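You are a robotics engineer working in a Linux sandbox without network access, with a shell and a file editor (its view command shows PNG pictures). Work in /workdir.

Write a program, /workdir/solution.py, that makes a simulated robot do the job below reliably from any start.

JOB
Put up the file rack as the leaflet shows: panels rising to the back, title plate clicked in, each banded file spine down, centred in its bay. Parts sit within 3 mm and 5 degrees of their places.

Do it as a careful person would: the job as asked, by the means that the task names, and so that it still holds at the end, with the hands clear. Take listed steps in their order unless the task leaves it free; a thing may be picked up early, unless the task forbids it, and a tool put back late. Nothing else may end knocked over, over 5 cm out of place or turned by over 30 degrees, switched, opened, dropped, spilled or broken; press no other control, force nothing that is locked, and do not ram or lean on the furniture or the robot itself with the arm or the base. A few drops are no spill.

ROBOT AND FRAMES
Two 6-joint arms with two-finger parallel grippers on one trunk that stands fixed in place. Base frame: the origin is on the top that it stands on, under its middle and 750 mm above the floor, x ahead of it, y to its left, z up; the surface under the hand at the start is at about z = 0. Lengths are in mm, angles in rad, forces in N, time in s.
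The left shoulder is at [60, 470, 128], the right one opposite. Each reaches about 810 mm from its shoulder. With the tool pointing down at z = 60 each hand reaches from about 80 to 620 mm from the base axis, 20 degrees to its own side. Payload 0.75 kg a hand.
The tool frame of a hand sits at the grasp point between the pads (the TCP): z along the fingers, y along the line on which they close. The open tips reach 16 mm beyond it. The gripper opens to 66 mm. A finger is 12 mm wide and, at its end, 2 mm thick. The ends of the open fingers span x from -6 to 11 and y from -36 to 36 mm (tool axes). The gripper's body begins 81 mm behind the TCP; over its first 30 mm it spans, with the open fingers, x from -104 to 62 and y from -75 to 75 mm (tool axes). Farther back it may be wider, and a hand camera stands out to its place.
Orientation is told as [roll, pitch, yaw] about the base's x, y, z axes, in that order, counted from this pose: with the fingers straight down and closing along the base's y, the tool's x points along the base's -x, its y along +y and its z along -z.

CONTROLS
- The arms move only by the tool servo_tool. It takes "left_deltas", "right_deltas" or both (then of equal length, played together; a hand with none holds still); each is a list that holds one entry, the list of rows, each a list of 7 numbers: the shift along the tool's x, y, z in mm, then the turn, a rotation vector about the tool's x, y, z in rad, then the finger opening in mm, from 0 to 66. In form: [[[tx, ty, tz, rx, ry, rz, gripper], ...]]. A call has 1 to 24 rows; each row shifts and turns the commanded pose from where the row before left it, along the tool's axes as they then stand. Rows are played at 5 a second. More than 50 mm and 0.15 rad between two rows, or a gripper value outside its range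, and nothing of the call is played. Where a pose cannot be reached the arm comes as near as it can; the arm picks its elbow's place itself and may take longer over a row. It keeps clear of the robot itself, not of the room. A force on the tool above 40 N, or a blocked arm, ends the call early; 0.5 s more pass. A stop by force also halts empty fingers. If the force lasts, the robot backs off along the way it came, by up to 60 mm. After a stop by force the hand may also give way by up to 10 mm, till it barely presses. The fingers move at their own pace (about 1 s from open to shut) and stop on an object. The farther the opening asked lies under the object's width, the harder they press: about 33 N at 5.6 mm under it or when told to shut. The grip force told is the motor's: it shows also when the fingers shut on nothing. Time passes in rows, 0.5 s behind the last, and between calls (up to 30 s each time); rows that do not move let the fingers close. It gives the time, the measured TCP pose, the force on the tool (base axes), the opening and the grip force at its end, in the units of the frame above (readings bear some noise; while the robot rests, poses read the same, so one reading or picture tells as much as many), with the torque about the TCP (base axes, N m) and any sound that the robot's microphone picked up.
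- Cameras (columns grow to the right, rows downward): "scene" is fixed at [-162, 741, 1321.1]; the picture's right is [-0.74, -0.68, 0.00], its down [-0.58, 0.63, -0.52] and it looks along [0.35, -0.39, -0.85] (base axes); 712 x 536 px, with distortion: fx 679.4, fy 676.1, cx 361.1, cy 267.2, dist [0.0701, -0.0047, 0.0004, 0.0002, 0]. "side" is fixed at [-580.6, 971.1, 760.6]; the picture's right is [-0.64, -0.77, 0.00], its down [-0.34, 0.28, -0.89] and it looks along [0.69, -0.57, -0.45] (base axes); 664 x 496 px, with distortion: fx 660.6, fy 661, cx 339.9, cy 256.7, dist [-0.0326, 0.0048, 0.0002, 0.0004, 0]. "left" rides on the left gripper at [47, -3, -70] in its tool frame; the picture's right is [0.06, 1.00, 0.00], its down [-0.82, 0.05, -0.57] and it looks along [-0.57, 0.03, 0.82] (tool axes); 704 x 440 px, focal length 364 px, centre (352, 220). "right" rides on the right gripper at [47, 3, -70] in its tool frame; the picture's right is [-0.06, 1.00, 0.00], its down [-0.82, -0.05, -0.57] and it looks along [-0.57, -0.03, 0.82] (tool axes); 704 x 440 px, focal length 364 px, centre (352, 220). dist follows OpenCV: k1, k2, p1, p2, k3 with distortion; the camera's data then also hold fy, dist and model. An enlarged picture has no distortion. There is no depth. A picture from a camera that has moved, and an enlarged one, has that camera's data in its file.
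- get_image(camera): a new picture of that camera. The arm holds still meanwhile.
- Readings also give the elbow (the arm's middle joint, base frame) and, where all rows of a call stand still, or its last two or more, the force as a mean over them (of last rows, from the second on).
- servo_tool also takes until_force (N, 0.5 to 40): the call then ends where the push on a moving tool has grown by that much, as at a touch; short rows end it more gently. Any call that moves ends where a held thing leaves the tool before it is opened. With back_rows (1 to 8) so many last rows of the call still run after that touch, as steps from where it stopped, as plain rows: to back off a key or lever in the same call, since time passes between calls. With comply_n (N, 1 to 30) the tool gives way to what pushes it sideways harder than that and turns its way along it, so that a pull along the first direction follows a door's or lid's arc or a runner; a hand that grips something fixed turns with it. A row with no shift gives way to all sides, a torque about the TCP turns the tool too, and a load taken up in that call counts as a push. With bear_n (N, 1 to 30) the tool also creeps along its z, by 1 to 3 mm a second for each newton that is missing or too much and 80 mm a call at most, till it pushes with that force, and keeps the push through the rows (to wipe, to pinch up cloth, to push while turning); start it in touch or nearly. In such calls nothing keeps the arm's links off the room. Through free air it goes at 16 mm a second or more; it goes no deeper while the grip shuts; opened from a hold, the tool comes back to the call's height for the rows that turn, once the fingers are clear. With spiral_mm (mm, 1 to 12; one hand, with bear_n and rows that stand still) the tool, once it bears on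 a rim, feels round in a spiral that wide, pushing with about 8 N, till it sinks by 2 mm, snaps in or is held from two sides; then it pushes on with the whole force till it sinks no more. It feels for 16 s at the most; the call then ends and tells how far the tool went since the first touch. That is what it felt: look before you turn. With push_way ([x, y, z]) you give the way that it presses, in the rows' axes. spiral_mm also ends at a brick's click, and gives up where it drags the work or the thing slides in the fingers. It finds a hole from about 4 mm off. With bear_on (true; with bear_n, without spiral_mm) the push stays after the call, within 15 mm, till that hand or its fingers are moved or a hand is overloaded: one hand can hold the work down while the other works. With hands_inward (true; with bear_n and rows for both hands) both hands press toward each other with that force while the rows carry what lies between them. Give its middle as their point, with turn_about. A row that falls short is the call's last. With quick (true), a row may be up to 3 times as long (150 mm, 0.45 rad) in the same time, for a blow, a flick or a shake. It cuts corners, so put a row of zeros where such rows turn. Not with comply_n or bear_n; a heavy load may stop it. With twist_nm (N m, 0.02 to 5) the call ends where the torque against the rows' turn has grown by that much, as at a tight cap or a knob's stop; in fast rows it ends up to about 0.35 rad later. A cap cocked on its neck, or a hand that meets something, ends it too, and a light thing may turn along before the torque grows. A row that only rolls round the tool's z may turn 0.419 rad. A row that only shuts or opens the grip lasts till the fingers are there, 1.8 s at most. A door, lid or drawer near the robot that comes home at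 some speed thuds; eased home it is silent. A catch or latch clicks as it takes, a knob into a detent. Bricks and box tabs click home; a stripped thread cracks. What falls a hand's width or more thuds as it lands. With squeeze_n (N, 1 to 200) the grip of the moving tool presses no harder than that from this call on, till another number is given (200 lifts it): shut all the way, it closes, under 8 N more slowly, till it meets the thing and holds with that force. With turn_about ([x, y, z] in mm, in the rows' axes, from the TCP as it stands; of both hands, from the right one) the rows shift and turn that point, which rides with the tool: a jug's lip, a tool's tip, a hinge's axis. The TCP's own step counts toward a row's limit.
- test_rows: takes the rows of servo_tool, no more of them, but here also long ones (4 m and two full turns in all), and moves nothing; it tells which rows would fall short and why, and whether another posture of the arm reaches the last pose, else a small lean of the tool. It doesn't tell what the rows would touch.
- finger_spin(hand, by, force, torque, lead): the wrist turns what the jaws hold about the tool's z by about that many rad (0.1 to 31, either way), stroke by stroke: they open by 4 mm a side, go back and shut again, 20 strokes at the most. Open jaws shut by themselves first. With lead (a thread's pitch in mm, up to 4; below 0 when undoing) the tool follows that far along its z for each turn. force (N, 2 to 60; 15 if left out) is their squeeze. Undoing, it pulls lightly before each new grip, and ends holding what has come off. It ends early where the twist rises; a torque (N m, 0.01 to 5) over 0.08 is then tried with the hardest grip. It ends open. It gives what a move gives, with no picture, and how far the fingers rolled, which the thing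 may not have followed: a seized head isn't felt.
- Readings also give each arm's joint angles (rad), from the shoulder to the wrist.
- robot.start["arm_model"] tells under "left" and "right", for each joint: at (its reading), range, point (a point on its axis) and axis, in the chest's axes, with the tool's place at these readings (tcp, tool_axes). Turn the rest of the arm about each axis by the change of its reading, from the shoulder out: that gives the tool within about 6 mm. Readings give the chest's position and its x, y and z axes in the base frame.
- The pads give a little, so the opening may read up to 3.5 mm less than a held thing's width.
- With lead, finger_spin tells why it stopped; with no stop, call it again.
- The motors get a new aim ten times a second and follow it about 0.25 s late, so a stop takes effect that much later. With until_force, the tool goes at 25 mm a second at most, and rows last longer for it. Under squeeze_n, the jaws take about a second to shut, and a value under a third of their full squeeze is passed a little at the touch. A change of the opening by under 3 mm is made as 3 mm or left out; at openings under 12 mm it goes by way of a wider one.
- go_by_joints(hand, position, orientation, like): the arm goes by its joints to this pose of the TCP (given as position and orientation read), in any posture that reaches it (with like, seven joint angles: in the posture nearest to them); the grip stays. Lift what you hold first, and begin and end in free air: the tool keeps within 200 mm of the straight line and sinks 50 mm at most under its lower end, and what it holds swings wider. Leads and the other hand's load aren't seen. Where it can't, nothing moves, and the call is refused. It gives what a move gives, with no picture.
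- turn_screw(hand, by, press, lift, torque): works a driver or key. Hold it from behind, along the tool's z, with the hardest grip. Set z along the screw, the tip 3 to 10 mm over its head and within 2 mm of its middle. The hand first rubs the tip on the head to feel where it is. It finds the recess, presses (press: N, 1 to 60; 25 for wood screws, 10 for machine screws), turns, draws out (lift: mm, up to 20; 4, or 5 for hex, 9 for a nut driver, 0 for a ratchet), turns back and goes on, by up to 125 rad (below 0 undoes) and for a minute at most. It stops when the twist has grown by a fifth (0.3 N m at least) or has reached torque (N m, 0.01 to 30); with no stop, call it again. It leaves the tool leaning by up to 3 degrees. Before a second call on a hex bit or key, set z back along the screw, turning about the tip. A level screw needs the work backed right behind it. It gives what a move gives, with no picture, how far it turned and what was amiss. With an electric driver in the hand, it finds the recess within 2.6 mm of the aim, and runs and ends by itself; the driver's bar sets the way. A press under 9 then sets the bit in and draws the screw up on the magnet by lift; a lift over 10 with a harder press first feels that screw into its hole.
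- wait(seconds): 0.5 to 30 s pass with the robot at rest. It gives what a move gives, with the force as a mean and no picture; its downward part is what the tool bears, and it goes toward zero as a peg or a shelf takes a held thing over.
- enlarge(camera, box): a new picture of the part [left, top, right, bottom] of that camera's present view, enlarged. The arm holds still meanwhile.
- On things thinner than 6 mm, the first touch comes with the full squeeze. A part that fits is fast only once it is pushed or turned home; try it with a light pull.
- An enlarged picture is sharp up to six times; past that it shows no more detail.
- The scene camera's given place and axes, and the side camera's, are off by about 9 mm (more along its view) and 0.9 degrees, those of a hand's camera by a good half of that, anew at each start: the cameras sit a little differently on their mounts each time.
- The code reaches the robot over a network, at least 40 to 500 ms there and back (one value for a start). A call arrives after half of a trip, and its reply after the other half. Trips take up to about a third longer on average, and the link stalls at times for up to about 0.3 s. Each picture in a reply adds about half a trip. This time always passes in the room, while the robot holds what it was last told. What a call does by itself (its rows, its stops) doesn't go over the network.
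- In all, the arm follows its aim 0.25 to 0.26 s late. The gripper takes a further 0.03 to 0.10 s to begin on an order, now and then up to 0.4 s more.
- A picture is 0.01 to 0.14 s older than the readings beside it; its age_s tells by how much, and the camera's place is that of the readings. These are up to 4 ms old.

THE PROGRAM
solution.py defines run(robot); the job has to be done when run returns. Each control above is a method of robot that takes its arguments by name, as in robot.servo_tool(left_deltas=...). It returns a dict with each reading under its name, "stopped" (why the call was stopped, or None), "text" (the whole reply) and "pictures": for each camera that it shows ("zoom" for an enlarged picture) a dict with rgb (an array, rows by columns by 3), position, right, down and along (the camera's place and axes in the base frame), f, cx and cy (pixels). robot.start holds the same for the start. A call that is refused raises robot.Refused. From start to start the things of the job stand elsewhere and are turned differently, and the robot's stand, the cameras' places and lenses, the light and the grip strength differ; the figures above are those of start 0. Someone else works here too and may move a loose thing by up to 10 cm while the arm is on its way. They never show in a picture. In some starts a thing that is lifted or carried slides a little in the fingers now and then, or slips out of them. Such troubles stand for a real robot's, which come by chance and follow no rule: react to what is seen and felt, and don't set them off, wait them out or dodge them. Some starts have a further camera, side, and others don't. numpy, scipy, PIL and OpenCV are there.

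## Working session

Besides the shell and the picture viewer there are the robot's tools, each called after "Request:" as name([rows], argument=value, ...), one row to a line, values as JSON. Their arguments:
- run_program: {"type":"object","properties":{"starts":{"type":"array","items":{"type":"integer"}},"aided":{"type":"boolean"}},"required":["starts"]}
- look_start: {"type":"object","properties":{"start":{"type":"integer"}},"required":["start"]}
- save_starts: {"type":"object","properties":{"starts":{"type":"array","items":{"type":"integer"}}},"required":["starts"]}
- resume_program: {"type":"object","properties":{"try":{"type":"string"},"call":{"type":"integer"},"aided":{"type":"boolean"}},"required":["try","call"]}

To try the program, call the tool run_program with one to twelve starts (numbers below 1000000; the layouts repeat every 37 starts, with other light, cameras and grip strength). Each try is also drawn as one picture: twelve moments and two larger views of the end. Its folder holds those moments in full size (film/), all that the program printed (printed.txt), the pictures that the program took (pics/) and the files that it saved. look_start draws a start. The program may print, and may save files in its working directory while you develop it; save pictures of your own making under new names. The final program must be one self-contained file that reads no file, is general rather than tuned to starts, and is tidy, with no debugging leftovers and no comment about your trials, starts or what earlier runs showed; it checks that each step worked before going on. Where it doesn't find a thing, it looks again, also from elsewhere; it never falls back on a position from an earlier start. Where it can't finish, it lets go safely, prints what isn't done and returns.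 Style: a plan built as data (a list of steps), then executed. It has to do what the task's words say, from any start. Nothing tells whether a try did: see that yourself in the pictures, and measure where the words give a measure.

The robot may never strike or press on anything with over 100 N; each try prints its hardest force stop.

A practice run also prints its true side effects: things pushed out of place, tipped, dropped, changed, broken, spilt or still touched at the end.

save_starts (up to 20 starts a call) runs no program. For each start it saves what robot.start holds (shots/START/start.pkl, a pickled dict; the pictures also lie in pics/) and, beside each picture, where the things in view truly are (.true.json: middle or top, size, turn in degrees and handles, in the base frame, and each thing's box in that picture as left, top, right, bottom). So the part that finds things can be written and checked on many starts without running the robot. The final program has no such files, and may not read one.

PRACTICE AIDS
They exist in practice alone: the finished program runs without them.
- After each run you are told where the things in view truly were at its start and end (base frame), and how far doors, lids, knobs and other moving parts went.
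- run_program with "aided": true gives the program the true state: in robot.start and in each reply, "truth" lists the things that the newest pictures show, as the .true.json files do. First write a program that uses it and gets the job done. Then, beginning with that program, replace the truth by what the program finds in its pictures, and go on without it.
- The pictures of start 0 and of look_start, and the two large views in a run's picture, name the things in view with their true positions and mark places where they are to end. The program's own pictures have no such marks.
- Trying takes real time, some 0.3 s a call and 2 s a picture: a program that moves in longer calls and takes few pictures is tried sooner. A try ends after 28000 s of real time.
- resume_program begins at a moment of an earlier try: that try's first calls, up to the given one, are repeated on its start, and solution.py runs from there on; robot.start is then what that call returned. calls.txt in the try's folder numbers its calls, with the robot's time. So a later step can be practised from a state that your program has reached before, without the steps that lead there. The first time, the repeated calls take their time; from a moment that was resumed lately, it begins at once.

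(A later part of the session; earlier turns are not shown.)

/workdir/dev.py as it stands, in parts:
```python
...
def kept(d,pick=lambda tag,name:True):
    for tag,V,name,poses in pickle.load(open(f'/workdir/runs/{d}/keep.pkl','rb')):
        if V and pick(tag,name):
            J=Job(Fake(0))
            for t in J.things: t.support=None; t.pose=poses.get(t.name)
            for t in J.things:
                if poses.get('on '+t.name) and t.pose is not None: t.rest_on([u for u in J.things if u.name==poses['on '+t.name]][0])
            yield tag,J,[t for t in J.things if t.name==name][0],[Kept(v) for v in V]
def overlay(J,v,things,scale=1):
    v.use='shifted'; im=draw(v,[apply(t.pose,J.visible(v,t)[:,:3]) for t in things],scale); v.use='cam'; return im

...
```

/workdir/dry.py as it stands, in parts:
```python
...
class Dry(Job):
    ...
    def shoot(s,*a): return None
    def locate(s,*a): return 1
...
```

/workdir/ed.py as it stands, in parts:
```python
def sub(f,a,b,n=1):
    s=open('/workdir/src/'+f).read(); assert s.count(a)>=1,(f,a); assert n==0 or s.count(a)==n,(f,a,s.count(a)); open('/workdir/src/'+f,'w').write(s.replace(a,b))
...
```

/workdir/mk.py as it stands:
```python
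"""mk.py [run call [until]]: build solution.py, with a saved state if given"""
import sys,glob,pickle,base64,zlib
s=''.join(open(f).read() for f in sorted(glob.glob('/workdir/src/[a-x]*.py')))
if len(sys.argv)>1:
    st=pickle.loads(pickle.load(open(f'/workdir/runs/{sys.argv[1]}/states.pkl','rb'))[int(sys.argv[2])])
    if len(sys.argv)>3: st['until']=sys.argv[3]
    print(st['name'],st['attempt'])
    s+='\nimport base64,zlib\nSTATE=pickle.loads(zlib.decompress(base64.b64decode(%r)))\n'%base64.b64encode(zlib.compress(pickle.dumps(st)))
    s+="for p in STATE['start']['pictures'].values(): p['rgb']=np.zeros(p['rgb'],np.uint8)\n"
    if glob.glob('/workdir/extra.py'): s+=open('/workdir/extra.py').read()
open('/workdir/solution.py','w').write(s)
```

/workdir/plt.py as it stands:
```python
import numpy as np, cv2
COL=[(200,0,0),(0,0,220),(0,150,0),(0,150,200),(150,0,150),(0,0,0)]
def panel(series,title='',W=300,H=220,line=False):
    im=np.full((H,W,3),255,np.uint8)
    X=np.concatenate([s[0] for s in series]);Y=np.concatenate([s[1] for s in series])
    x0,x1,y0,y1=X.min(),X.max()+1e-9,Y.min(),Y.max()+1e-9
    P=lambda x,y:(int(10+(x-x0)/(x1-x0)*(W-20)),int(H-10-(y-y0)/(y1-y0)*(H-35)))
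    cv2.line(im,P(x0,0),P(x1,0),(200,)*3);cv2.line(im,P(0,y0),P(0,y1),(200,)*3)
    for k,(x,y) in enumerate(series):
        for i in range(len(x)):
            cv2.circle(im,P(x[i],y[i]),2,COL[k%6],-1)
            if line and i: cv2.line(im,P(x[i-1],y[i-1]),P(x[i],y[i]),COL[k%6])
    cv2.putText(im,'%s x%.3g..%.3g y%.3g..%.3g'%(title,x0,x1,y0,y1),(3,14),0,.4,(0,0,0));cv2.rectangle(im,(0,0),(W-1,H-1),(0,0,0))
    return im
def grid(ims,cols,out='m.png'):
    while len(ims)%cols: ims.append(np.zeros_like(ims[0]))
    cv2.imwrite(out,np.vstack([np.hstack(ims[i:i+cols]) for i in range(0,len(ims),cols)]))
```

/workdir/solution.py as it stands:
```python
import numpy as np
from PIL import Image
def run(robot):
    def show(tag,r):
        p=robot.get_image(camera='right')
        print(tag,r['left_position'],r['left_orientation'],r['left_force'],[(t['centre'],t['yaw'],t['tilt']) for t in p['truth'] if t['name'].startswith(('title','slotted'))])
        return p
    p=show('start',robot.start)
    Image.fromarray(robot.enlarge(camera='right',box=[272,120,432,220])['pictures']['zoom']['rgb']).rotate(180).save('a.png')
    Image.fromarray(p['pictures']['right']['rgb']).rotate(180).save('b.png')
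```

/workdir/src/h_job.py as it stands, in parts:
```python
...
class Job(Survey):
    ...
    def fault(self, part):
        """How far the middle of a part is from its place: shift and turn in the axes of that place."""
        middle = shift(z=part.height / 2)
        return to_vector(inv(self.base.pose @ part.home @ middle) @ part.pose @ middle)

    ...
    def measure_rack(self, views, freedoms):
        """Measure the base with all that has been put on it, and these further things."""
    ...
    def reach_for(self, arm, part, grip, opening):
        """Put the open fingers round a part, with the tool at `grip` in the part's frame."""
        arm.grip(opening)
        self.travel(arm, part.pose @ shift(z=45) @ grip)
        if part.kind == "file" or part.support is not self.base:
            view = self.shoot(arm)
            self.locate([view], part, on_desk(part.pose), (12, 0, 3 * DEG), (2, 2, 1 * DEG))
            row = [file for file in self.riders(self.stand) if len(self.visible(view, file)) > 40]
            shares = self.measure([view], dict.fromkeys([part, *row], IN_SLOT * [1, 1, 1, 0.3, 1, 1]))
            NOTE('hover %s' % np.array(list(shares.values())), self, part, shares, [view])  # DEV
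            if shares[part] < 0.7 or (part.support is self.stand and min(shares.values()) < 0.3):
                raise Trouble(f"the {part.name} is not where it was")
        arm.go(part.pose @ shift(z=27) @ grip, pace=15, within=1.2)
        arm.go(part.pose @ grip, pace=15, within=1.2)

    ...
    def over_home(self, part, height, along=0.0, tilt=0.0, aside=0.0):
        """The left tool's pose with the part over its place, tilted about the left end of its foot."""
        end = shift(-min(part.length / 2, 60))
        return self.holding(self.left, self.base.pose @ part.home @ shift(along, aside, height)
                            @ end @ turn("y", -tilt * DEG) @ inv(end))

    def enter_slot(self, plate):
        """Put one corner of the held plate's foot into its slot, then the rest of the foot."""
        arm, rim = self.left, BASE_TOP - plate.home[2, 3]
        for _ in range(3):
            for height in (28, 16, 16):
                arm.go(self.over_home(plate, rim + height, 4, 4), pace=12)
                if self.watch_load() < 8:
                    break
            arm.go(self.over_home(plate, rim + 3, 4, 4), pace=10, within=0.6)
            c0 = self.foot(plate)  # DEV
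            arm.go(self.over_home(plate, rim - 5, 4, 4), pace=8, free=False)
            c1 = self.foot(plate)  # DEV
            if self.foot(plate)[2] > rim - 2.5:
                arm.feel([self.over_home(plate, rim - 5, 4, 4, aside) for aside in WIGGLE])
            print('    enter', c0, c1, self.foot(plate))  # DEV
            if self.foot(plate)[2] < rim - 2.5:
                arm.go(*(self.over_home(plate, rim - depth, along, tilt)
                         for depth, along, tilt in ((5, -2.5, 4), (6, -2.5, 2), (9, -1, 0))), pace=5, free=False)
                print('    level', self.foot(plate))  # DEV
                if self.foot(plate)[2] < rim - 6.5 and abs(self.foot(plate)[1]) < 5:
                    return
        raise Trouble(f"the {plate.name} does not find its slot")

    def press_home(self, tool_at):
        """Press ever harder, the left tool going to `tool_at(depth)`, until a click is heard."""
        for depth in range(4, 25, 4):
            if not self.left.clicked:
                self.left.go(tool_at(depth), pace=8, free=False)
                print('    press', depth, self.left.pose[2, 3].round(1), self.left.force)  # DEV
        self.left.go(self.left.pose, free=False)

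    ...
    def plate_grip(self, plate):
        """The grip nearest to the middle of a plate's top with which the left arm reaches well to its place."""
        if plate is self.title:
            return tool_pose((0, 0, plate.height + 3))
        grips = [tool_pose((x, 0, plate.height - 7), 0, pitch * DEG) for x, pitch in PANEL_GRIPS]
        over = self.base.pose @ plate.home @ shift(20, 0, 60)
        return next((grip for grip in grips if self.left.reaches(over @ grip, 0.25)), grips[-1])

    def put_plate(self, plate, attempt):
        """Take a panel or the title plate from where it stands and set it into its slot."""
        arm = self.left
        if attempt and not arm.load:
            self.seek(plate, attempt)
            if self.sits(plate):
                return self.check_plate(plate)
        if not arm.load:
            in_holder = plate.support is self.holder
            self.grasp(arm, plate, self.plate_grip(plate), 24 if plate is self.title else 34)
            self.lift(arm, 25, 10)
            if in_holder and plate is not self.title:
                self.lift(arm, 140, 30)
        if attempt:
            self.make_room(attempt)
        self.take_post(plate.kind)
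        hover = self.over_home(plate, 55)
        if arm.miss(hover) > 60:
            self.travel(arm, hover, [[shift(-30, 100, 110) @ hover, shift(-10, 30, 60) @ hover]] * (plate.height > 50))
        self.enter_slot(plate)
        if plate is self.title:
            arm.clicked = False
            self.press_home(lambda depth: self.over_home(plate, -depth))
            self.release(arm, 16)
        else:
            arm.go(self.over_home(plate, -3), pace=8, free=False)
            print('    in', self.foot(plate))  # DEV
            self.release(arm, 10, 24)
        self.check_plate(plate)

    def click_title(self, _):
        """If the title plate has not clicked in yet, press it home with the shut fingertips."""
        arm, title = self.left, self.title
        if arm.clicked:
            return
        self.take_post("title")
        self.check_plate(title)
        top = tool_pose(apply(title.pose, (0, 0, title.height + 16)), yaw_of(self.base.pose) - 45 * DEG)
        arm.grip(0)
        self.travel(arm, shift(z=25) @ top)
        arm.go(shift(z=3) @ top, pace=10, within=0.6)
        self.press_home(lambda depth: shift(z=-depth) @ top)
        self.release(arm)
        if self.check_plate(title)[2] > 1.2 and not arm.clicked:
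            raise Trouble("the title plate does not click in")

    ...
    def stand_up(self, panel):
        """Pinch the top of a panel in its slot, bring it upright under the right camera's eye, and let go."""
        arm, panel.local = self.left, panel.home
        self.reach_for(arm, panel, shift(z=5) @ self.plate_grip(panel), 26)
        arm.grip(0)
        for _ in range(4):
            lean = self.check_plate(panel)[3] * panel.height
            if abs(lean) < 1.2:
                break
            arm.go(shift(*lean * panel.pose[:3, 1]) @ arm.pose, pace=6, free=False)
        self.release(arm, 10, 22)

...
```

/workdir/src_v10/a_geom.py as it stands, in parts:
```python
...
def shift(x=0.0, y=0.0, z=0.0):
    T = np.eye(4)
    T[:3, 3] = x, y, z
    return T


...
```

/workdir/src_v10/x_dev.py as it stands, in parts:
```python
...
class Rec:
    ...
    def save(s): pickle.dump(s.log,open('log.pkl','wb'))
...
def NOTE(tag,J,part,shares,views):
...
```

Request:
resume_program(try="047_start252", call=271, aided=true)

```text
start 252: the program ran to its end; ended at 596 s after 2 calls; force stops 0; side effects: rack tag is still touched; picture: runs/048_start252/film.png
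truly, at the start (base frame, mm): slotted rack base middle [320.0, 210.0, 14.0], turned -90.0 degrees; lowest rack panel middle [345.0, 486.0, 50.0], turned -90.0 degrees; low rack panel middle [345.0, 618.0, 60.0], turned -90.0 degrees; medium rack panel middle [345.0, 442.0, 70.0], turned -90.0 degrees; tall rack panel middle [345.0, 574.0, 80.0], turned -90.0 degrees; tallest rack panel middle [345.0, 536.0, 90.0], turned -90.0 degrees; blue banded file middle [384.0, -110.0, 126.0], turned -73.0 degrees; orange banded file middle [353.0, -6.0, 126.0], turned -73.0 degrees; purple banded file middle [400.0, -161.0, 126.0], turned -73.0 degrees; yellow banded file middle [369.0, -58.0, 126.0], turned -73.0 degrees; title plate middle [220.0, 530.0, 25.0], turned -90.0 degrees; dusting cloth middle [333.0, -418.0, 83.0], its own corners [[461.0, -401.0, 75.0], [450.0, -387.0, 80.0], [452.0, -384.0, 86.0], [452.0, -410.0, 91.0]], 27% lying open; file rack leaflet middle [554.0, 480.0, 133.0], turned -90.0 degrees; panel holder middle [315.0, 530.0, 10.0], turned -90.0 degrees; black-spined folder cover middle [411.0, -442.0, 63.0], turned to -0.0 degrees (shut 0.0, open 182.0); sky-blue folder cover middle [433.0, -441.0, 71.0], turned to -0.0 degrees (shut 0.0, open 182.0)
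truly, at the end (base frame, mm): slotted rack base middle [321.0, 244.0, 14.0], turned -90.0 degrees; lowest rack panel middle [261.0, 243.0, 53.0], turned -180.0 degrees; low rack panel middle [301.0, 244.0, 63.0], turned -180.0 degrees; medium rack panel middle [341.0, 245.0, 73.0], turned -180.0 degrees; tall rack panel middle [381.0, 244.0, 83.0], turned -180.0 degrees; tallest rack panel middle [421.0, 245.0, 93.0], turned -180.0 degrees; blue banded file middle [384.0, -110.0, 126.0], turned -73.0 degrees; orange banded file middle [353.0, -6.0, 126.0], turned -73.0 degrees; purple banded file middle [400.0, -161.0, 126.0], turned -73.0 degrees; yellow banded file middle [369.0, -58.0, 126.0], turned -73.0 degrees; title plate middle [217.0, 244.0, 40.0], turned -90.0 degrees; panel holder middle [314.0, 530.0, 10.0], turned -90.0 degrees; stationery drawer middle [64.0, 450.0, -113.0], slid to 0.0 (shut 0.0, open 270.0); folder stand middle [377.0, -84.0, 25.0], turned -73.0 degrees; file rack leaflet middle [554.0, 480.0, 133.0], turned -90.0 degrees
truly, parts that move: black-spined folder cover turns from 0 (shut) to 182 (open) degrees: -0 at the start, -0 to -0 on the way, -0 at the end; sky-blue folder cover turns from 0 (shut) to 182 (open) degrees: -0 at the start, -0 to -0 on the way, -0 at the end; stationery drawer slides from 0 (shut) to 270 (open) mm: 0 at the start, 0 to 0 on the way, 0 at the end
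start [216.8, 247.8, 58.3] [-0.029, 0.0, -1.573] [-4.5, 11.6, 6.5] [([321.0, 244.0, 14.0], -90.0, 0), ([217.0, 244.0, 40.0], -90.0, 5)]
```

```bash
cd /workdir && python - <<'E'
from PIL import Image
import glob
d=sorted(glob.glob('runs/*_start252'))[-1]
a=Image.open(d+'/a.png');b=Image.open(d+'/b.png')
m=Image.new('RGB',(a.width*2,a.height));m.paste(a,(0,0));m.paste(b,(a.width,0));m.save('m.png')
E
```

```text
(no output)
```

View /workdir/m.png

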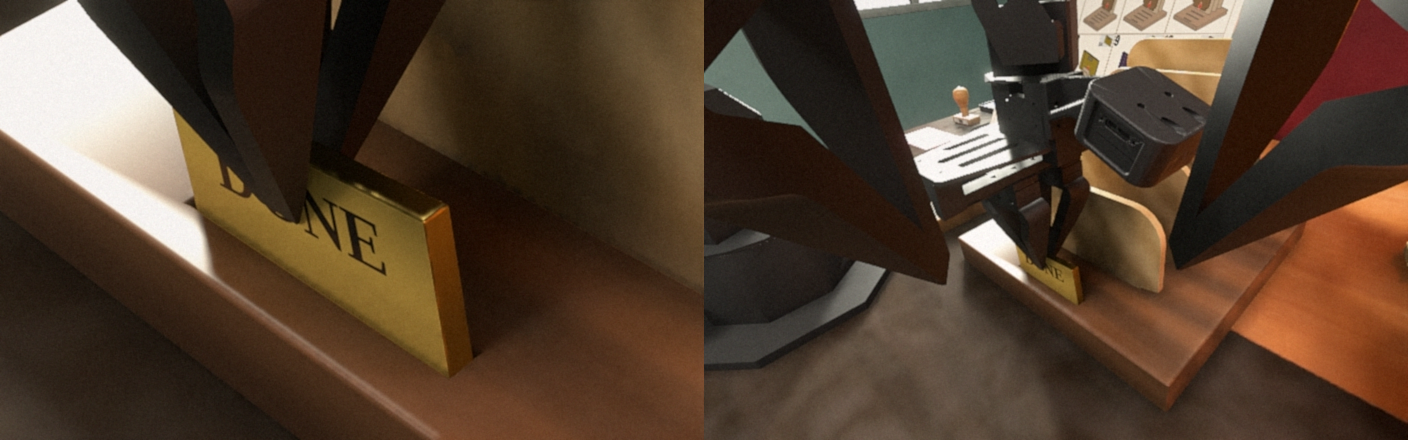

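```bash
cd /workdir && for s in 246 248 249; do grep -E "found (yel|pur|ora|blu)|hover.*(yel|pur|ora|blu)" runs/047_start$s/dev.txt | sed 's/sh [0-9.]*\///' | cut -c1-90; echo; done
```

```text
  found yellow err [-7.7 -4.4 -0.1] t0
  found purple err [-10.6  -2.3  -0.5] t0
  found orange err [-6.3 -4.2 -0.4] t0
  found blue f err [-9.  -2.9 -0.6] t0
  hover [0.91 0.91 0.82] yellow 0.91 err [-7.1 -3.1 -0.8] t0
  hover [0.98 0.68 0.6  0.99] yellow 0.98 err [ 3.1  6.6 -0.6] t0
  hover [0.77] purple 0.77 err [-12.8   2.5  -1.4] t0
  hover [0.89 0.75 0.99] purple 0.89 err [ 1.9  9.5 -1.2] t0
  hover [1.   0.76] orange 1.00 err [-10.9   4.8  -0. ] t0
  hover [0.98 0.9 ] orange 0.98 err [ 4.3  5.3 -0.9] t0
  hover [0.89] blue f 0.89 err [-2.2  1.3 -0.4] t0
  hover [1.] blue f 1.00 err [ 3.  16.3 -0.9] t0

  found yellow err [-5.4 -4.1 -0. ] t0
  found purple err [-5.9 -2.1 -1.1] t0
  found orange err [-5.  -3.  -0.4] t0
  found blue f err [-6.7 -2.4 -0.4] t0
  hover [0.96 0.96 1.  ] yellow 0.96 err [-6.  -4.4  1.1] t0
  hover [0.98 0.73 0.55 1.  ] yellow 0.98 err [ 2.4  4.3 -1. ] t0
  hover [0.84 0.67] purple 0.84 err [-7.6 -4.9 -2.7] t0
  hover [0.71 0.76 1.  ] purple 0.71 err [ 3.7  1.  -1.9] t0
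  hover [0.93 0.97] orange 0.93 err [-12.4   1.2  -0.3] t0
  hover [0.96 0.99] orange 0.96 err [ 3.9 -6.8 -1.1] t0
  hover [0.8] blue f 0.80 err [-2.  -3.5  4.7] t0
  hover [0.91] blue f 0.91 err [ 3.9 10.1 -1.4] t0

  found yellow err [-2.2 -1.9 -0. ] t0
  found purple err [ 0.5 -0.6 -0.4] t0
  found orange err [-2.  -1.5 -0.8] t0
  found blue f err [-1.3 -1.4 -0.6] t0
  hover [0.98 0.98 0.96] yellow 0.98 err [-0.5 -0.   0.6] t0
  hover [0.91 0.95 0.95] yellow 0.91 err [ 3.6  2.  -0.6] t0
  hover [0.93 0.77 0.72] purple 0.93 err [ 2.2  0.4 -1. ] t0
  hover [0.87 0.7 ] purple 0.87 err [ 3.5  4.4 -0.7] t0
  hover [0.91 0.62] orange 0.91 err [ 1.1 -1.8  1.1] t0
  hover [1.   0.71] orange 1.00 err [ 5.2 10.8 -1.4] t0
  hover [0.73] blue f 0.73 err [-2.8 -2.1 -0.7] t0
  hover [0.89] blue f 0.89 err [ 6.2  0.5 -0.8] t0
```

```bash
cd /workdir && python - <<'E'
from ed import *
sub('h_job.py','''        if part.kind == "file" or part.support is not self.base:
            view = self.shoot(arm)
            self.locate(''','''        view = self.shoot(arm)
        if part.kind != "file" and part.support is self.base:
            shares = self.measure_rack([view], {})
            NOTE('over', self, self.base, shares, [view])  # DEV
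        else:
            self.locate(''')
sub('h_job.py','''        arm, panel.local = self.left, panel.home
        self.reach_for(arm, panel, shift(z=5) @ self.plate_grip(panel), 26)
''','''        arm, halfway = self.left, inv(panel.local) @ panel.home @ shift(0, self.fault(panel)[1], 5)
        self.reach_for(arm, panel, halfway @ self.plate_grip(panel), 26)
''')
sub('h_job.py','((5, -2.5, 4), (6, -2.5, 2), (9, -1, 0))','((5, -4, 4), (6, -4, 2), (9, -3, 0))')
sub('h_job.py','''    def press_home(self, tool_at):
        """Press ever harder, the left tool going to `tool_at(depth)`, until a click is heard."""
        for depth in range(4, 25, 4):''','''    def press_home(self, tool_at, deepest):
        """Press ever harder, the left tool going to `tool_at(depth)`, until a click is heard."""
        for depth in range(4, deepest + 1, 4):''')
sub('h_job.py','self.press_home(lambda depth: self.over_home(plate, -depth))','self.press_home(lambda depth: self.over_home(plate, -depth), 12)')
sub('h_job.py','self.press_home(lambda depth: shift(z=-depth) @ top)','self.press_home(lambda depth: shift(z=-depth) @ top, 24)')
E
python mk.py 047_start247 263 "fetch the yellow file"
```

```text
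straighten the panels 0
```

Request:
resume_program(try="047_start247", call=263, aided=true)

```text
start 247: the program ran to its end; ended at 1008 s after 190 calls; force stops 0; side effects: none; picture: runs/049_start247/film.png
truly, at the start (base frame, mm): slotted rack base middle [314.0, 202.0, 14.0], turned -88.0 degrees; lowest rack panel middle [345.0, 486.0, 50.0], turned -90.0 degrees; low rack panel middle [345.0, 618.0, 60.0], turned -90.0 degrees; medium rack panel middle [345.0, 442.0, 70.0], turned -90.0 degrees; tall rack panel middle [345.0, 574.0, 80.0], turned -90.0 degrees; tallest rack panel middle [345.0, 536.0, 90.0], turned -90.0 degrees; blue banded file middle [381.0, -173.0, 126.0], turned -90.0 degrees; orange banded file middle [381.0, -65.0, 126.0], turned -90.0 degrees; purple banded file middle [381.0, -227.0, 126.0], turned -90.0 degrees; yellow banded file middle [381.0, -119.0, 126.0], turned -90.0 degrees; title plate middle [220.0, 530.0, 25.0], turned -90.0 degrees; dusting cloth middle [333.0, -418.0, 83.0], its own corners [[461.0, -401.0, 75.0], [450.0, -387.0, 80.0], [452.0, -384.0, 86.0], [452.0, -410.0, 91.0]], 27% lying open; black-spined folder cover middle [411.0, -442.0, 63.0], turned to -0.0 degrees (shut 0.0, open 182.0); sky-blue folder cover middle [433.0, -441.0, 71.0], turned to -0.0 degrees (shut 0.0, open 182.0); video adapter box flap middle [319.0, -672.0, 118.0], turned to 0.0 degrees (shut 0.0, open 165.0); sky-blue folder middle [439.0, -428.0, 68.0], turned -98.0 degrees
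truly, at the end (base frame, mm): slotted rack base middle [310.0, 203.0, 14.0], turned -88.0 degrees; lowest rack panel middle [251.0, 200.0, 53.0], turned -178.0 degrees; low rack panel middle [291.0, 201.0, 63.0], turned -178.0 degrees; medium rack panel middle [331.0, 203.0, 73.0], turned -178.0 degrees; tall rack panel middle [371.0, 205.0, 83.0], turned -178.0 degrees; tallest rack panel middle [410.0, 207.0, 93.0], turned -178.0 degrees; blue banded file middle [381.0, -173.0, 126.0], turned -90.0 degrees; orange banded file middle [381.0, -65.0, 126.0], turned -90.0 degrees; purple banded file middle [381.0, -227.0, 126.0], turned -90.0 degrees; yellow banded file middle [381.0, -119.0, 126.0], turned -90.0 degrees; title plate middle [207.0, 199.0, 33.0], turned -88.0 degrees; panel holder middle [315.0, 530.0, 10.0], turned -90.0 degrees; file rack leaflet middle [554.0, 480.0, 133.0], turned -90.0 degrees; folder stand middle [381.0, -146.0, 25.0], turned -90.0 degrees
truly, parts that move: black-spined folder cover turns from 0 (shut) to 182 (open) degrees: -0 at the start, -0 to -0 on the way, -0 at the end; sky-blue folder cover turns from 0 (shut) to 182 (open) degrees: -0 at the start, -0 to -0 on the way, -0 at the end; video adapter box flap turns from 0 (shut) to 165 (open) degrees: 0 at the start, 0 to 0 on the way, 0 at the end; stationery drawer slides from 0 (shut) to 270 (open) mm: 0 at the start, 0 to 0 on the way, 0 at the end
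The rack is put up.
```

```bash
cd /workdir && cut -c1-150 runs/049_start247/dev.txt; python mk.py 047_start252 250 "straighten the panels"
```

```text
== straighten the panels 0 263 600.0 1
  post base sh 0.94/0.94 err [-0.7  0.7]
    tap [ 1.41 -0.76  3.66] [-2.5  7.  21.6]
  watch 170 mm sh 0.96/0.96 err [-0.3 -0.1 -0.1] t3 lean 32000 fault [-0.41  3.81 -0.12] [-2.86 -0.02  0.03]
  watch 150 mm sh 0.97/0.99 err [-0.4 -0.  -0.3] t2 lean 32000 fault [ 0.32  2.61 -0.28] [-1.81  0.06  0.04]
  watch 130 mm sh 0.97/0.99 err [-0.4  0.4 -0.3] t0 lean 32000 fault [ 0.34  0.56 -0.27] [-0.15  0.13  0.06]
  over base sh 0.50/0.50 err [-0.8  1.9]
  watch 170 mm sh 0.94/0.95 err [-0.3  0.2 -0.3] t0 lean 02000 fault [-0.39  0.83 -0.32] [-0.84  0.02 -0.04]
  watch 170 mm sh 0.96/0.93 err [ 0.6  0.6 -1. ] t0 lean 02000 fault [-0.77 -0.32  0.02] [ 0.05 -0.01 -0.01]
  over base sh 0.63/0.63 err [-1.4  0.8]
  watch 150 mm sh 0.96/0.97 err [-0.4 -0.  -0.2] t0 lean 00000 fault [ 0.4   0.66 -0.16] [-0.24  0.11  0.08]
    tap [ 0.81 -0.19  3.65] [-1.7  5.2 20. ]
  watch 170 mm sh 0.97/0.94 err [ 0.4  0.8 -0.3] t0 lean 03000 fault [-0.4   0.55 -0.35] [-0.21  0.01 -0.03]
  watch 150 mm sh 0.97/1.00 err [-0.6  0.3 -0.2] t3 lean 03000 fault [ 0.29 -2.59 -0.2 ] [ 2.52 -0.03  0.01]
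  watch 130 mm sh 0.97/1.00 err [-0.5  0.5 -0.2] t0 lean 03000 fault [ 0.38  0.54 -0.23] [-0.09  0.13  0.03]
  over base sh 0.53/0.53 err [-5.6  0.8]
  watch 150 mm sh 0.96/0.96 err [ 0.8 -0.7  0.4] t2 lean 02300 fault [ 0.81 -2.15  3.4 ] [2.21 0.43 0.02]
  watch 150 mm sh 0.96/0.96 err [ 0.5 -0.7 -0.1] t0 lean 00300 fault [0.18 0.54 0.93] [ 0.09  0.3  -0.08]
    tap [ 1.86 -1.09  3.58] [-2.1  6.6 19.9]
  watch 170 mm sh 0.96/0.94 err [ 0.3  0.6 -0.1] t0 lean 00300 fault [-0.24  0.37 -0.1 ] [-0.26 -0.06 -0.1 ]
  watch 150 mm sh 0.96/0.99 err [ 0.6 -0.  -0.1] t0 lean 00300 fault [-0.25  0.67 -0.13] [-0.    0.06  0.04]
  watch 130 mm sh 0.97/0.99 err [ 0.7 -0.6 -0.2] t3 lean 00300 fault [ 0.42 -2.34 -0.2 ] [ 2.42  0.08 -0.01]
  over base sh 0.33/0.33 err [-5.4  3.5]
  watch 130 mm sh 1.00/0.93 err [-0.7  0.2  0.7] t2 lean 00200 fault [ 0.61 -1.76  0.7 ] [ 1.86  0.21 -0.03]
  watch 130 mm sh 1.00/0.95 err [-0.6  0.1  0.8] t0 lean 00000 fault [0.78 0.41 0.79] [-0.08  0.4  -0.17]
    tap [ 1.37 -2.35  3.49] [-0.9  8.  25.9]
  watch 170 mm sh 0.98/0.96 err [ 0.2  1.1 -0.1] t0 lean 00000 fault [-0.31  0.35 -0.11] [-0.25 -0.07 -0.04]
  watch 150 mm sh 0.97/0.99 err [-0.5  1.3 -0.1] t0 lean 00000 fault [-0.28  0.58 -0.13] [-0.1  -0.04  0.  ]
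  watch 130 mm sh 0.97/1.00 err [-0.6  0.7 -0.2] t0 lean 00000 fault [ 0.39  0.37 -0.21] [-0.15  0.07 -0.05]
The rack is put up.
put in the title plate 0
```

Request:
resume_program(try="047_start252", call=250, aided=true)

```text
start 252: the program ran to its end; ended at 600 s after 27 calls; force stops 0; side effects: none; picture: runs/050_start252/film.png
truly, at the start (base frame, mm): slotted rack base middle [320.0, 210.0, 14.0], turned -90.0 degrees; lowest rack panel middle [345.0, 486.0, 50.0], turned -90.0 degrees; low rack panel middle [345.0, 618.0, 60.0], turned -90.0 degrees; medium rack panel middle [345.0, 442.0, 70.0], turned -90.0 degrees; tall rack panel middle [345.0, 574.0, 80.0], turned -90.0 degrees; tallest rack panel middle [345.0, 536.0, 90.0], turned -90.0 degrees; blue banded file middle [384.0, -110.0, 126.0], turned -73.0 degrees; orange banded file middle [353.0, -6.0, 126.0], turned -73.0 degrees; purple banded file middle [400.0, -161.0, 126.0], turned -73.0 degrees; yellow banded file middle [369.0, -58.0, 126.0], turned -73.0 degrees; title plate middle [220.0, 530.0, 25.0], turned -90.0 degrees; dusting cloth middle [333.0, -418.0, 83.0], its own corners [[461.0, -401.0, 75.0], [450.0, -387.0, 80.0], [452.0, -384.0, 86.0], [452.0, -410.0, 91.0]], 27% lying open; file rack leaflet middle [554.0, 480.0, 133.0], turned -90.0 degrees; panel holder middle [315.0, 530.0, 10.0], turned -90.0 degrees; black-spined folder cover middle [411.0, -442.0, 63.0], turned to -0.0 degrees (shut 0.0, open 182.0); sky-blue folder cover middle [433.0, -441.0, 71.0], turned to -0.0 degrees (shut 0.0, open 182.0)
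truly, at the end (base frame, mm): slotted rack base middle [321.0, 244.0, 14.0], turned -90.0 degrees; lowest rack panel middle [261.0, 243.0, 53.0], turned -180.0 degrees; low rack panel middle [301.0, 243.0, 63.0], turned -180.0 degrees; medium rack panel middle [341.0, 245.0, 73.0], turned -180.0 degrees; tall rack panel middle [381.0, 244.0, 83.0], turned -180.0 degrees; tallest rack panel middle [421.0, 245.0, 93.0], turned -180.0 degrees; blue banded file middle [384.0, -110.0, 126.0], turned -73.0 degrees; orange banded file middle [353.0, -6.0, 126.0], turned -73.0 degrees; purple banded file middle [400.0, -161.0, 126.0], turned -73.0 degrees; yellow banded file middle [369.0, -58.0, 126.0], turned -73.0 degrees; title plate middle [217.0, 243.0, 33.0], turned -90.0 degrees; panel holder middle [315.0, 530.0, 10.0], turned -90.0 degrees; stationery drawer middle [64.0, 450.0, -113.0], slid to 0.0 (shut 0.0, open 270.0); folder stand middle [377.0, -84.0, 25.0], turned -73.0 degrees; file rack leaflet middle [554.0, 480.0, 133.0], turned -90.0 degrees
truly, parts that move: black-spined folder cover turns from 0 (shut) to 182 (open) degrees: -0 at the start, -0 to -0 on the way, -0 at the end; sky-blue folder cover turns from 0 (shut) to 182 (open) degrees: -0 at the start, -0 to -0 on the way, -0 at the end; stationery drawer slides from 0 (shut) to 270 (open) mm: 0 at the start, 0 to 0 on the way, 0 at the end
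The rack is put up.
```

```bash
cd /workdir && cut -c1-150 runs/050_start252/dev.txt
```

```text
== put in the title plate 0 250 550.4 1
  hover [0.96] title  sh 0.00/0.96 err [ 5.9  2.7 -0.4] t0
  post base sh 0.96/0.96 err [-1.6 -5.1]
  watch title  sh 0.92/1.00 err [ 0.9  1.8 -0.7] t4 fault [ 4.55 -0.83 43.34] [ 0.66 -3.78 -0.19]
    enter [ 3.99  0.26 15.13] [5.65 0.81 7.42] [5.65 0.81 7.42]
    level [-1.55  0.57  4.13]
   #272 ['heard: snap']
    press 4 53.4 [-2.6  9.8 16.6]
  watch title  sh 0.84/1.00 err [-0.1  2.2 -1. ] t0 lean 00000 fault [-1.33  0.24 -1.02] [-0.38 -0.07 -0.05]
== click the title plate in 0 277 599.1 6
The rack is put up.
```

```bash
cd /workdir && python - <<'E'
from dev import *
ims=[]
for tag,J,part,V in kept('049_start247',lambda t,n:t=='over'):
    ims+=[cv2.rotate(overlay(J,v,[J.base,*J.panels]),cv2.ROTATE_180) for v in V]
cv2.imwrite('m.png',np.vstack([np.hstack(ims[:2]),np.hstack(ims[2:4])]))
E
```

```text
(no output)
```

View /workdir/m.png

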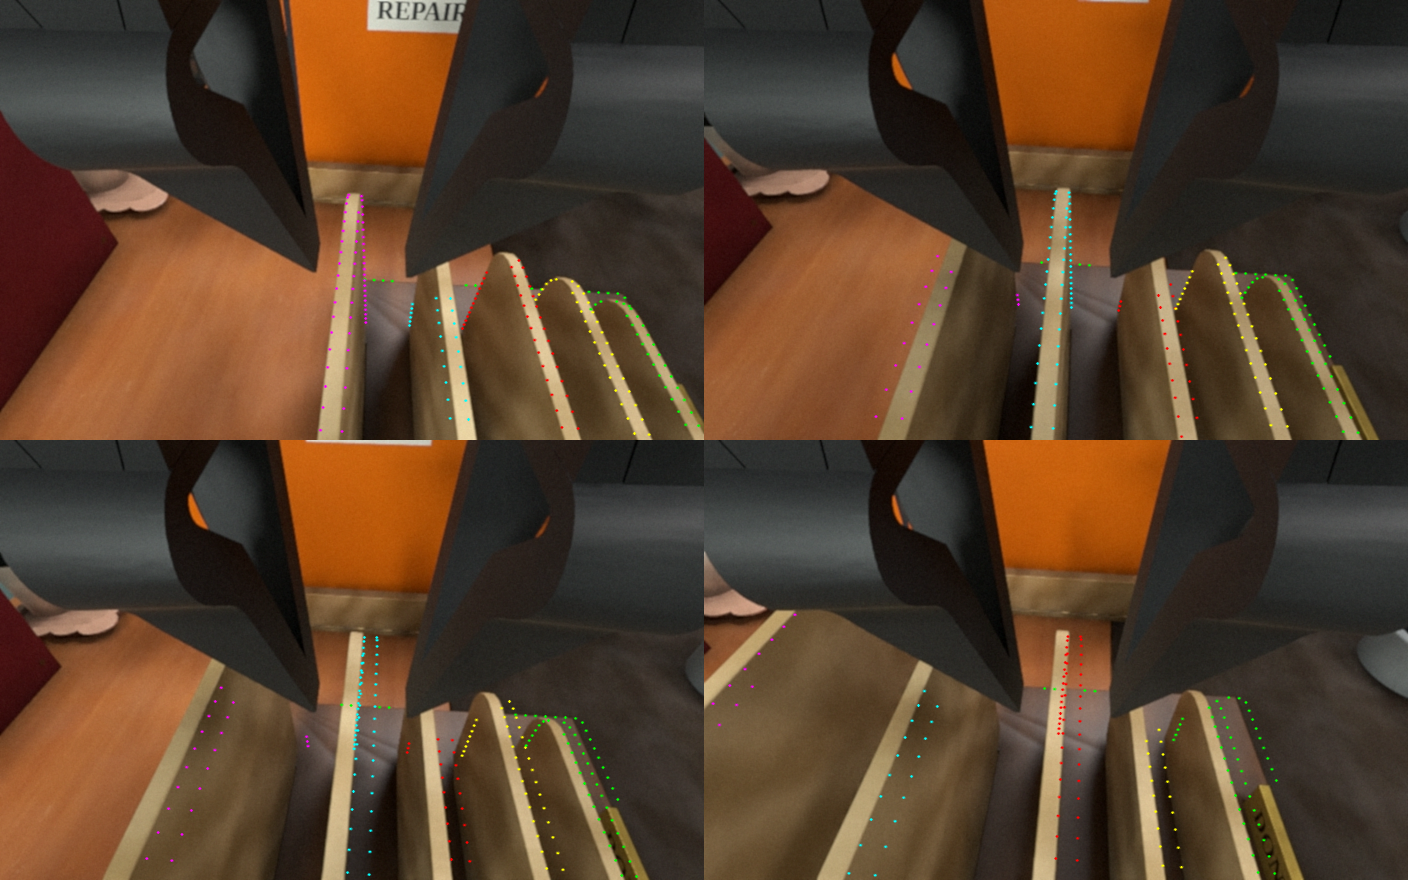

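```bash
cd /workdir && ls && wc -l src/*.py && cat mk.py && cat ed.py && cat dev.py
```

```text
bench.py
cams.py
col.pkl
d2.pkl
dev.py
dry.py
dryall.sh
e1.py
e2.py
e3.py
e4.py
e5.py
e6.py
e7.py
ed.py
kin0.py
lib0.py
m.png
m2.png
met.pkl
mk.py
mont.py
mounts.pkl
o0.txt
o1.txt
pics
plt.py
pnp.pkl
rep.py
runs
seq.pkl
shots
solution.py
src
src_v10
src_v4
src_v5
src_v6
src_v7
src_v8
src_v9
start0
t.py
t1.py
t10.py
t11.py
t12.py
t13.py
t14.py
t15.py
t16.py
t17.py
t18.py
t19.py
t2.py
t20.py
t21.py
t22.py
t23.py
t24.py
t25.py
t3.py
t4.py
t5.py
t6.py
t7.py
t8.py
t9.py
tab.py
th.pkl
vis0.py
   98 src/a_geom.py
   89 src/a_solid.py
  211 src/b_arm.py
  196 src/c_view.py
  133 src/d_things.py
   76 src/e_calib.py
  197 src/f_desk.py
  176 src/g_survey.py
  557 src/h_job.py
   69 src/x_dev.py
 1802 total
"""mk.py [run call [until]]: build solution.py, with a saved state if given"""
import sys,glob,pickle,base64,zlib
s=''.join(open(f).read() for f in sorted(glob.glob('/workdir/src/[a-x]*.py')))
if len(sys.argv)>1:
    st=pickle.loads(pickle.load(open(f'/workdir/runs/{sys.argv[1]}/states.pkl','rb'))[int(sys.argv[2])])
    if len(sys.argv)>3: st['until']=sys.argv[3]
    print(st['name'],st['attempt'])
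    s+='\nimport base64,zlib\nSTATE=pickle.loads(zlib.decompress(base64.b64decode(%r)))\n'%base64.b64encode(zlib.compress(pickle.dumps(st)))
    s+="for p in STATE['start']['pictures'].values(): p['rgb']=np.zeros(p['rgb'],np.uint8)\n"
    if glob.glob('/workdir/extra.py'): s+=open('/workdir/extra.py').read()
open('/workdir/solution.py','w').write(s)
def sub(f,a,b,n=1):
    s=open('/workdir/src/'+f).read(); assert s.count(a)>=1,(f,a); assert n==0 or s.count(a)==n,(f,a,s.count(a)); open('/workdir/src/'+f,'w').write(s.replace(a,b))
def cut(f,a,b,new):
    s=open('/workdir/src/'+f).read(); i=s.index(a); j=s.index(b,i) if b else len(s); open('/workdir/src/'+f,'w').write(s[:i]+new+s[j:])
import glob,pickle,json,os
src=''.join(open(f).read() for f in sorted(glob.glob('/workdir/src/[a-x]*.py')))
exec(compile(src,'src','exec'))
class Fake:
    Refused=RuntimeError
    def __init__(s,n): s.start=pickle.load(open(f'/workdir/shots/{n}/start.pkl','rb'))
import time
def dataset(d):
    st,V,tr=pickle.load(open(f'/workdir/runs/{d}/views.pkl','rb'))
    rb=Fake(0); rb.start=st; A={s:Arm(rb,s) for s in ('left','right')}; out=[]
    for tag,side,gap,p in V:
        A[side].gap=gap; v=View(p,A[side]); v.tag=tag; out.append(v)
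    return A,out,tr
def draw(v,items,scale=1,mask=False):
    im=np.ascontiguousarray(v.rgb.astype(np.uint8)[...,::-1])
    if mask: im[v.free==0]//=2
    im=cv2.resize(im,None,fx=scale,fy=scale,interpolation=cv2.INTER_CUBIC)
    for k,P in enumerate(items):
        for u in (v.project(apply(inv(v.pose),P))+.5)*scale-.5:
            if abs(u).max()<5000: cv2.circle(im,(int(u[0]*16),int(u[1]*16)),12,[(0,255,0),(255,0,255),(255,255,0),(0,0,255),(0,255,255)][k%5],-1,cv2.LINE_AA,4)
    return im
from plt import grid
def calibrated(d):
    A,V,tr=dataset(d); f=f'/workdir/runs/{d}/cal.pkl'; base=make_base()
    if not os.path.exists(f):
        for a in A.values(): calibrate_mount(a,[v for v in V if v.arm is a])
        c=tr['slotted rack base']['centre']; Z=[]
        for v in V:
            if v.tag in('base','find'):
                sh,P,e=sight_base(v,base,flat_pose(c[0]+10,c[1]-20,0),72); print(round(sh,2),end=' ')
                if sh>.75: Z.append((v,P,e))
        B,sh=calibrate_joints(Z); print(sh,B[:2,3]-c[:2])
        pickle.dump((B,[(a.offset,a.mount) for a in A.values()]),open(f,'wb'))
    base.pose,Q=pickle.load(open(f,'rb'))
    for a,(o,m) in zip(A.values(),Q): a.offset,a.mount=o,m
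    for v in V: v.free=v.beside_fingers()
    return A,V,tr,base
DS=['011_start20','011_start26','011_start32','011_start1','011_start23']
class Sim(Fake):
    """kinematic stand-in: follows rows exactly"""
    def __init__(s,n):
        Fake.__init__(s,n); s.arms={k:Arm(s,k) for k in ('left','right')}; s.rows=0
    def servo_tool(s,**k):
        r={'stopped':None,'text':''}
        for side,a in s.arms.items():
            for row in k.get(side+'_deltas',[[]])[0]:
                a.aim=a.aim@to_pose(row[:6]); a.gap=row[6]; s.rows+=1; q=a.ik(a.aim)
                a.angles=np.clip(a.angles,q+a.lag_terms(q,np.ones(6))@a.lag,q+a.lag_terms(q,-np.ones(6))@a.lag)
            q=a.angles; r[side+'_joint angles']=np.insert(q*(1 if side=='right' else a.MIRROR),2,0); r[side+'_position']=a.fk(q)[:3,3]; r[side+'_finger_gap']=a.gap; r[side+'_force']=[0,0,0]
        return r
def truth(s):
    T={}
    for f in glob.glob(f'/workdir/shots/{s}/pics/*.true.json'):
        for t in json.load(open(f))['things']: T[t['name']]=t
    return T
def tpose(T,name,z=0):
    t=[t for n,t in T.items() if n.startswith(name)][0]; return flat_pose(*t['centre'][:2],(t['yaw']+90)*DEG)@shift(z=z)
STARTS=sorted(map(int,os.listdir('/workdir/shots')))
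class Loose(View):
    def __init__(s,d): s.__dict__.update(d); s.images={'free':s.mask}
    pose=property(lambda s:s.__dict__.get('shifted',s.cam))
def keep(d): return [(k[0],[Loose(v) for v in k[1]],*k[2:]) for k in pickle.load(open(f'/workdir/runs/{d}/keep.pkl','rb'))]
class Kept(View):
    def __init__(s,d):
        s.__dict__.update(d); s.free=np.unpackbits(d['mask'])[:s.size.prod()].reshape(s.size[::-1]); s.maps={}
        s.others=[(T,Solid(P)) for T,P in d['others']]; s.angles=to_vector(s.cam); s.stand=tuple(s.angles.round(3)); s.use="cam"; s.error=np.eye(4)
    pose=property(lambda s:getattr(s,s.use)@s.error)
def kept(d,pick=lambda tag,name:True):
    for tag,V,name,poses in pickle.load(open(f'/workdir/runs/{d}/keep.pkl','rb')):
        if V and pick(tag,name):
            J=Job(Fake(0))
            for t in J.things: t.support=None; t.pose=poses.get(t.name)
            for t in J.things:
                if poses.get('on '+t.name) and t.pose is not None: t.rest_on([u for u in J.things if u.name==poses['on '+t.name]][0])
            yield tag,J,[t for t in J.things if t.name==name][0],[Kept(v) for v in V]
def overlay(J,v,things,scale=1):
    v.use='shifted'; im=draw(v,[apply(t.pose,J.visible(v,t)[:,:3]) for t in things],scale); v.use='cam'; return im

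from PIL import Image
def pics(run):
    out=[]
    for f in sorted(glob.glob(f'/workdir/runs/{run}/pics/*.png')):
        if '000_' in f: continue
        d=json.load(open(f[:-3]+'json')); d['rgb']=np.array(Image.open(f).convert('RGB')); d['side']='left' if 'left' in f[-12:] else 'right'; d['file']=f; out.append(d)
    return out
def replay(run):
    n=int(run.split('start')[1]); rb=Fake(n); rb.truth=truth(n); J=Job(rb); it=iter(pics(run))
    def look(arm,*a):
        d=next(it); assert d['side']==arm.side; return View(d,arm)
    J.look=look; J.rest=lambda a:0
    return J
```

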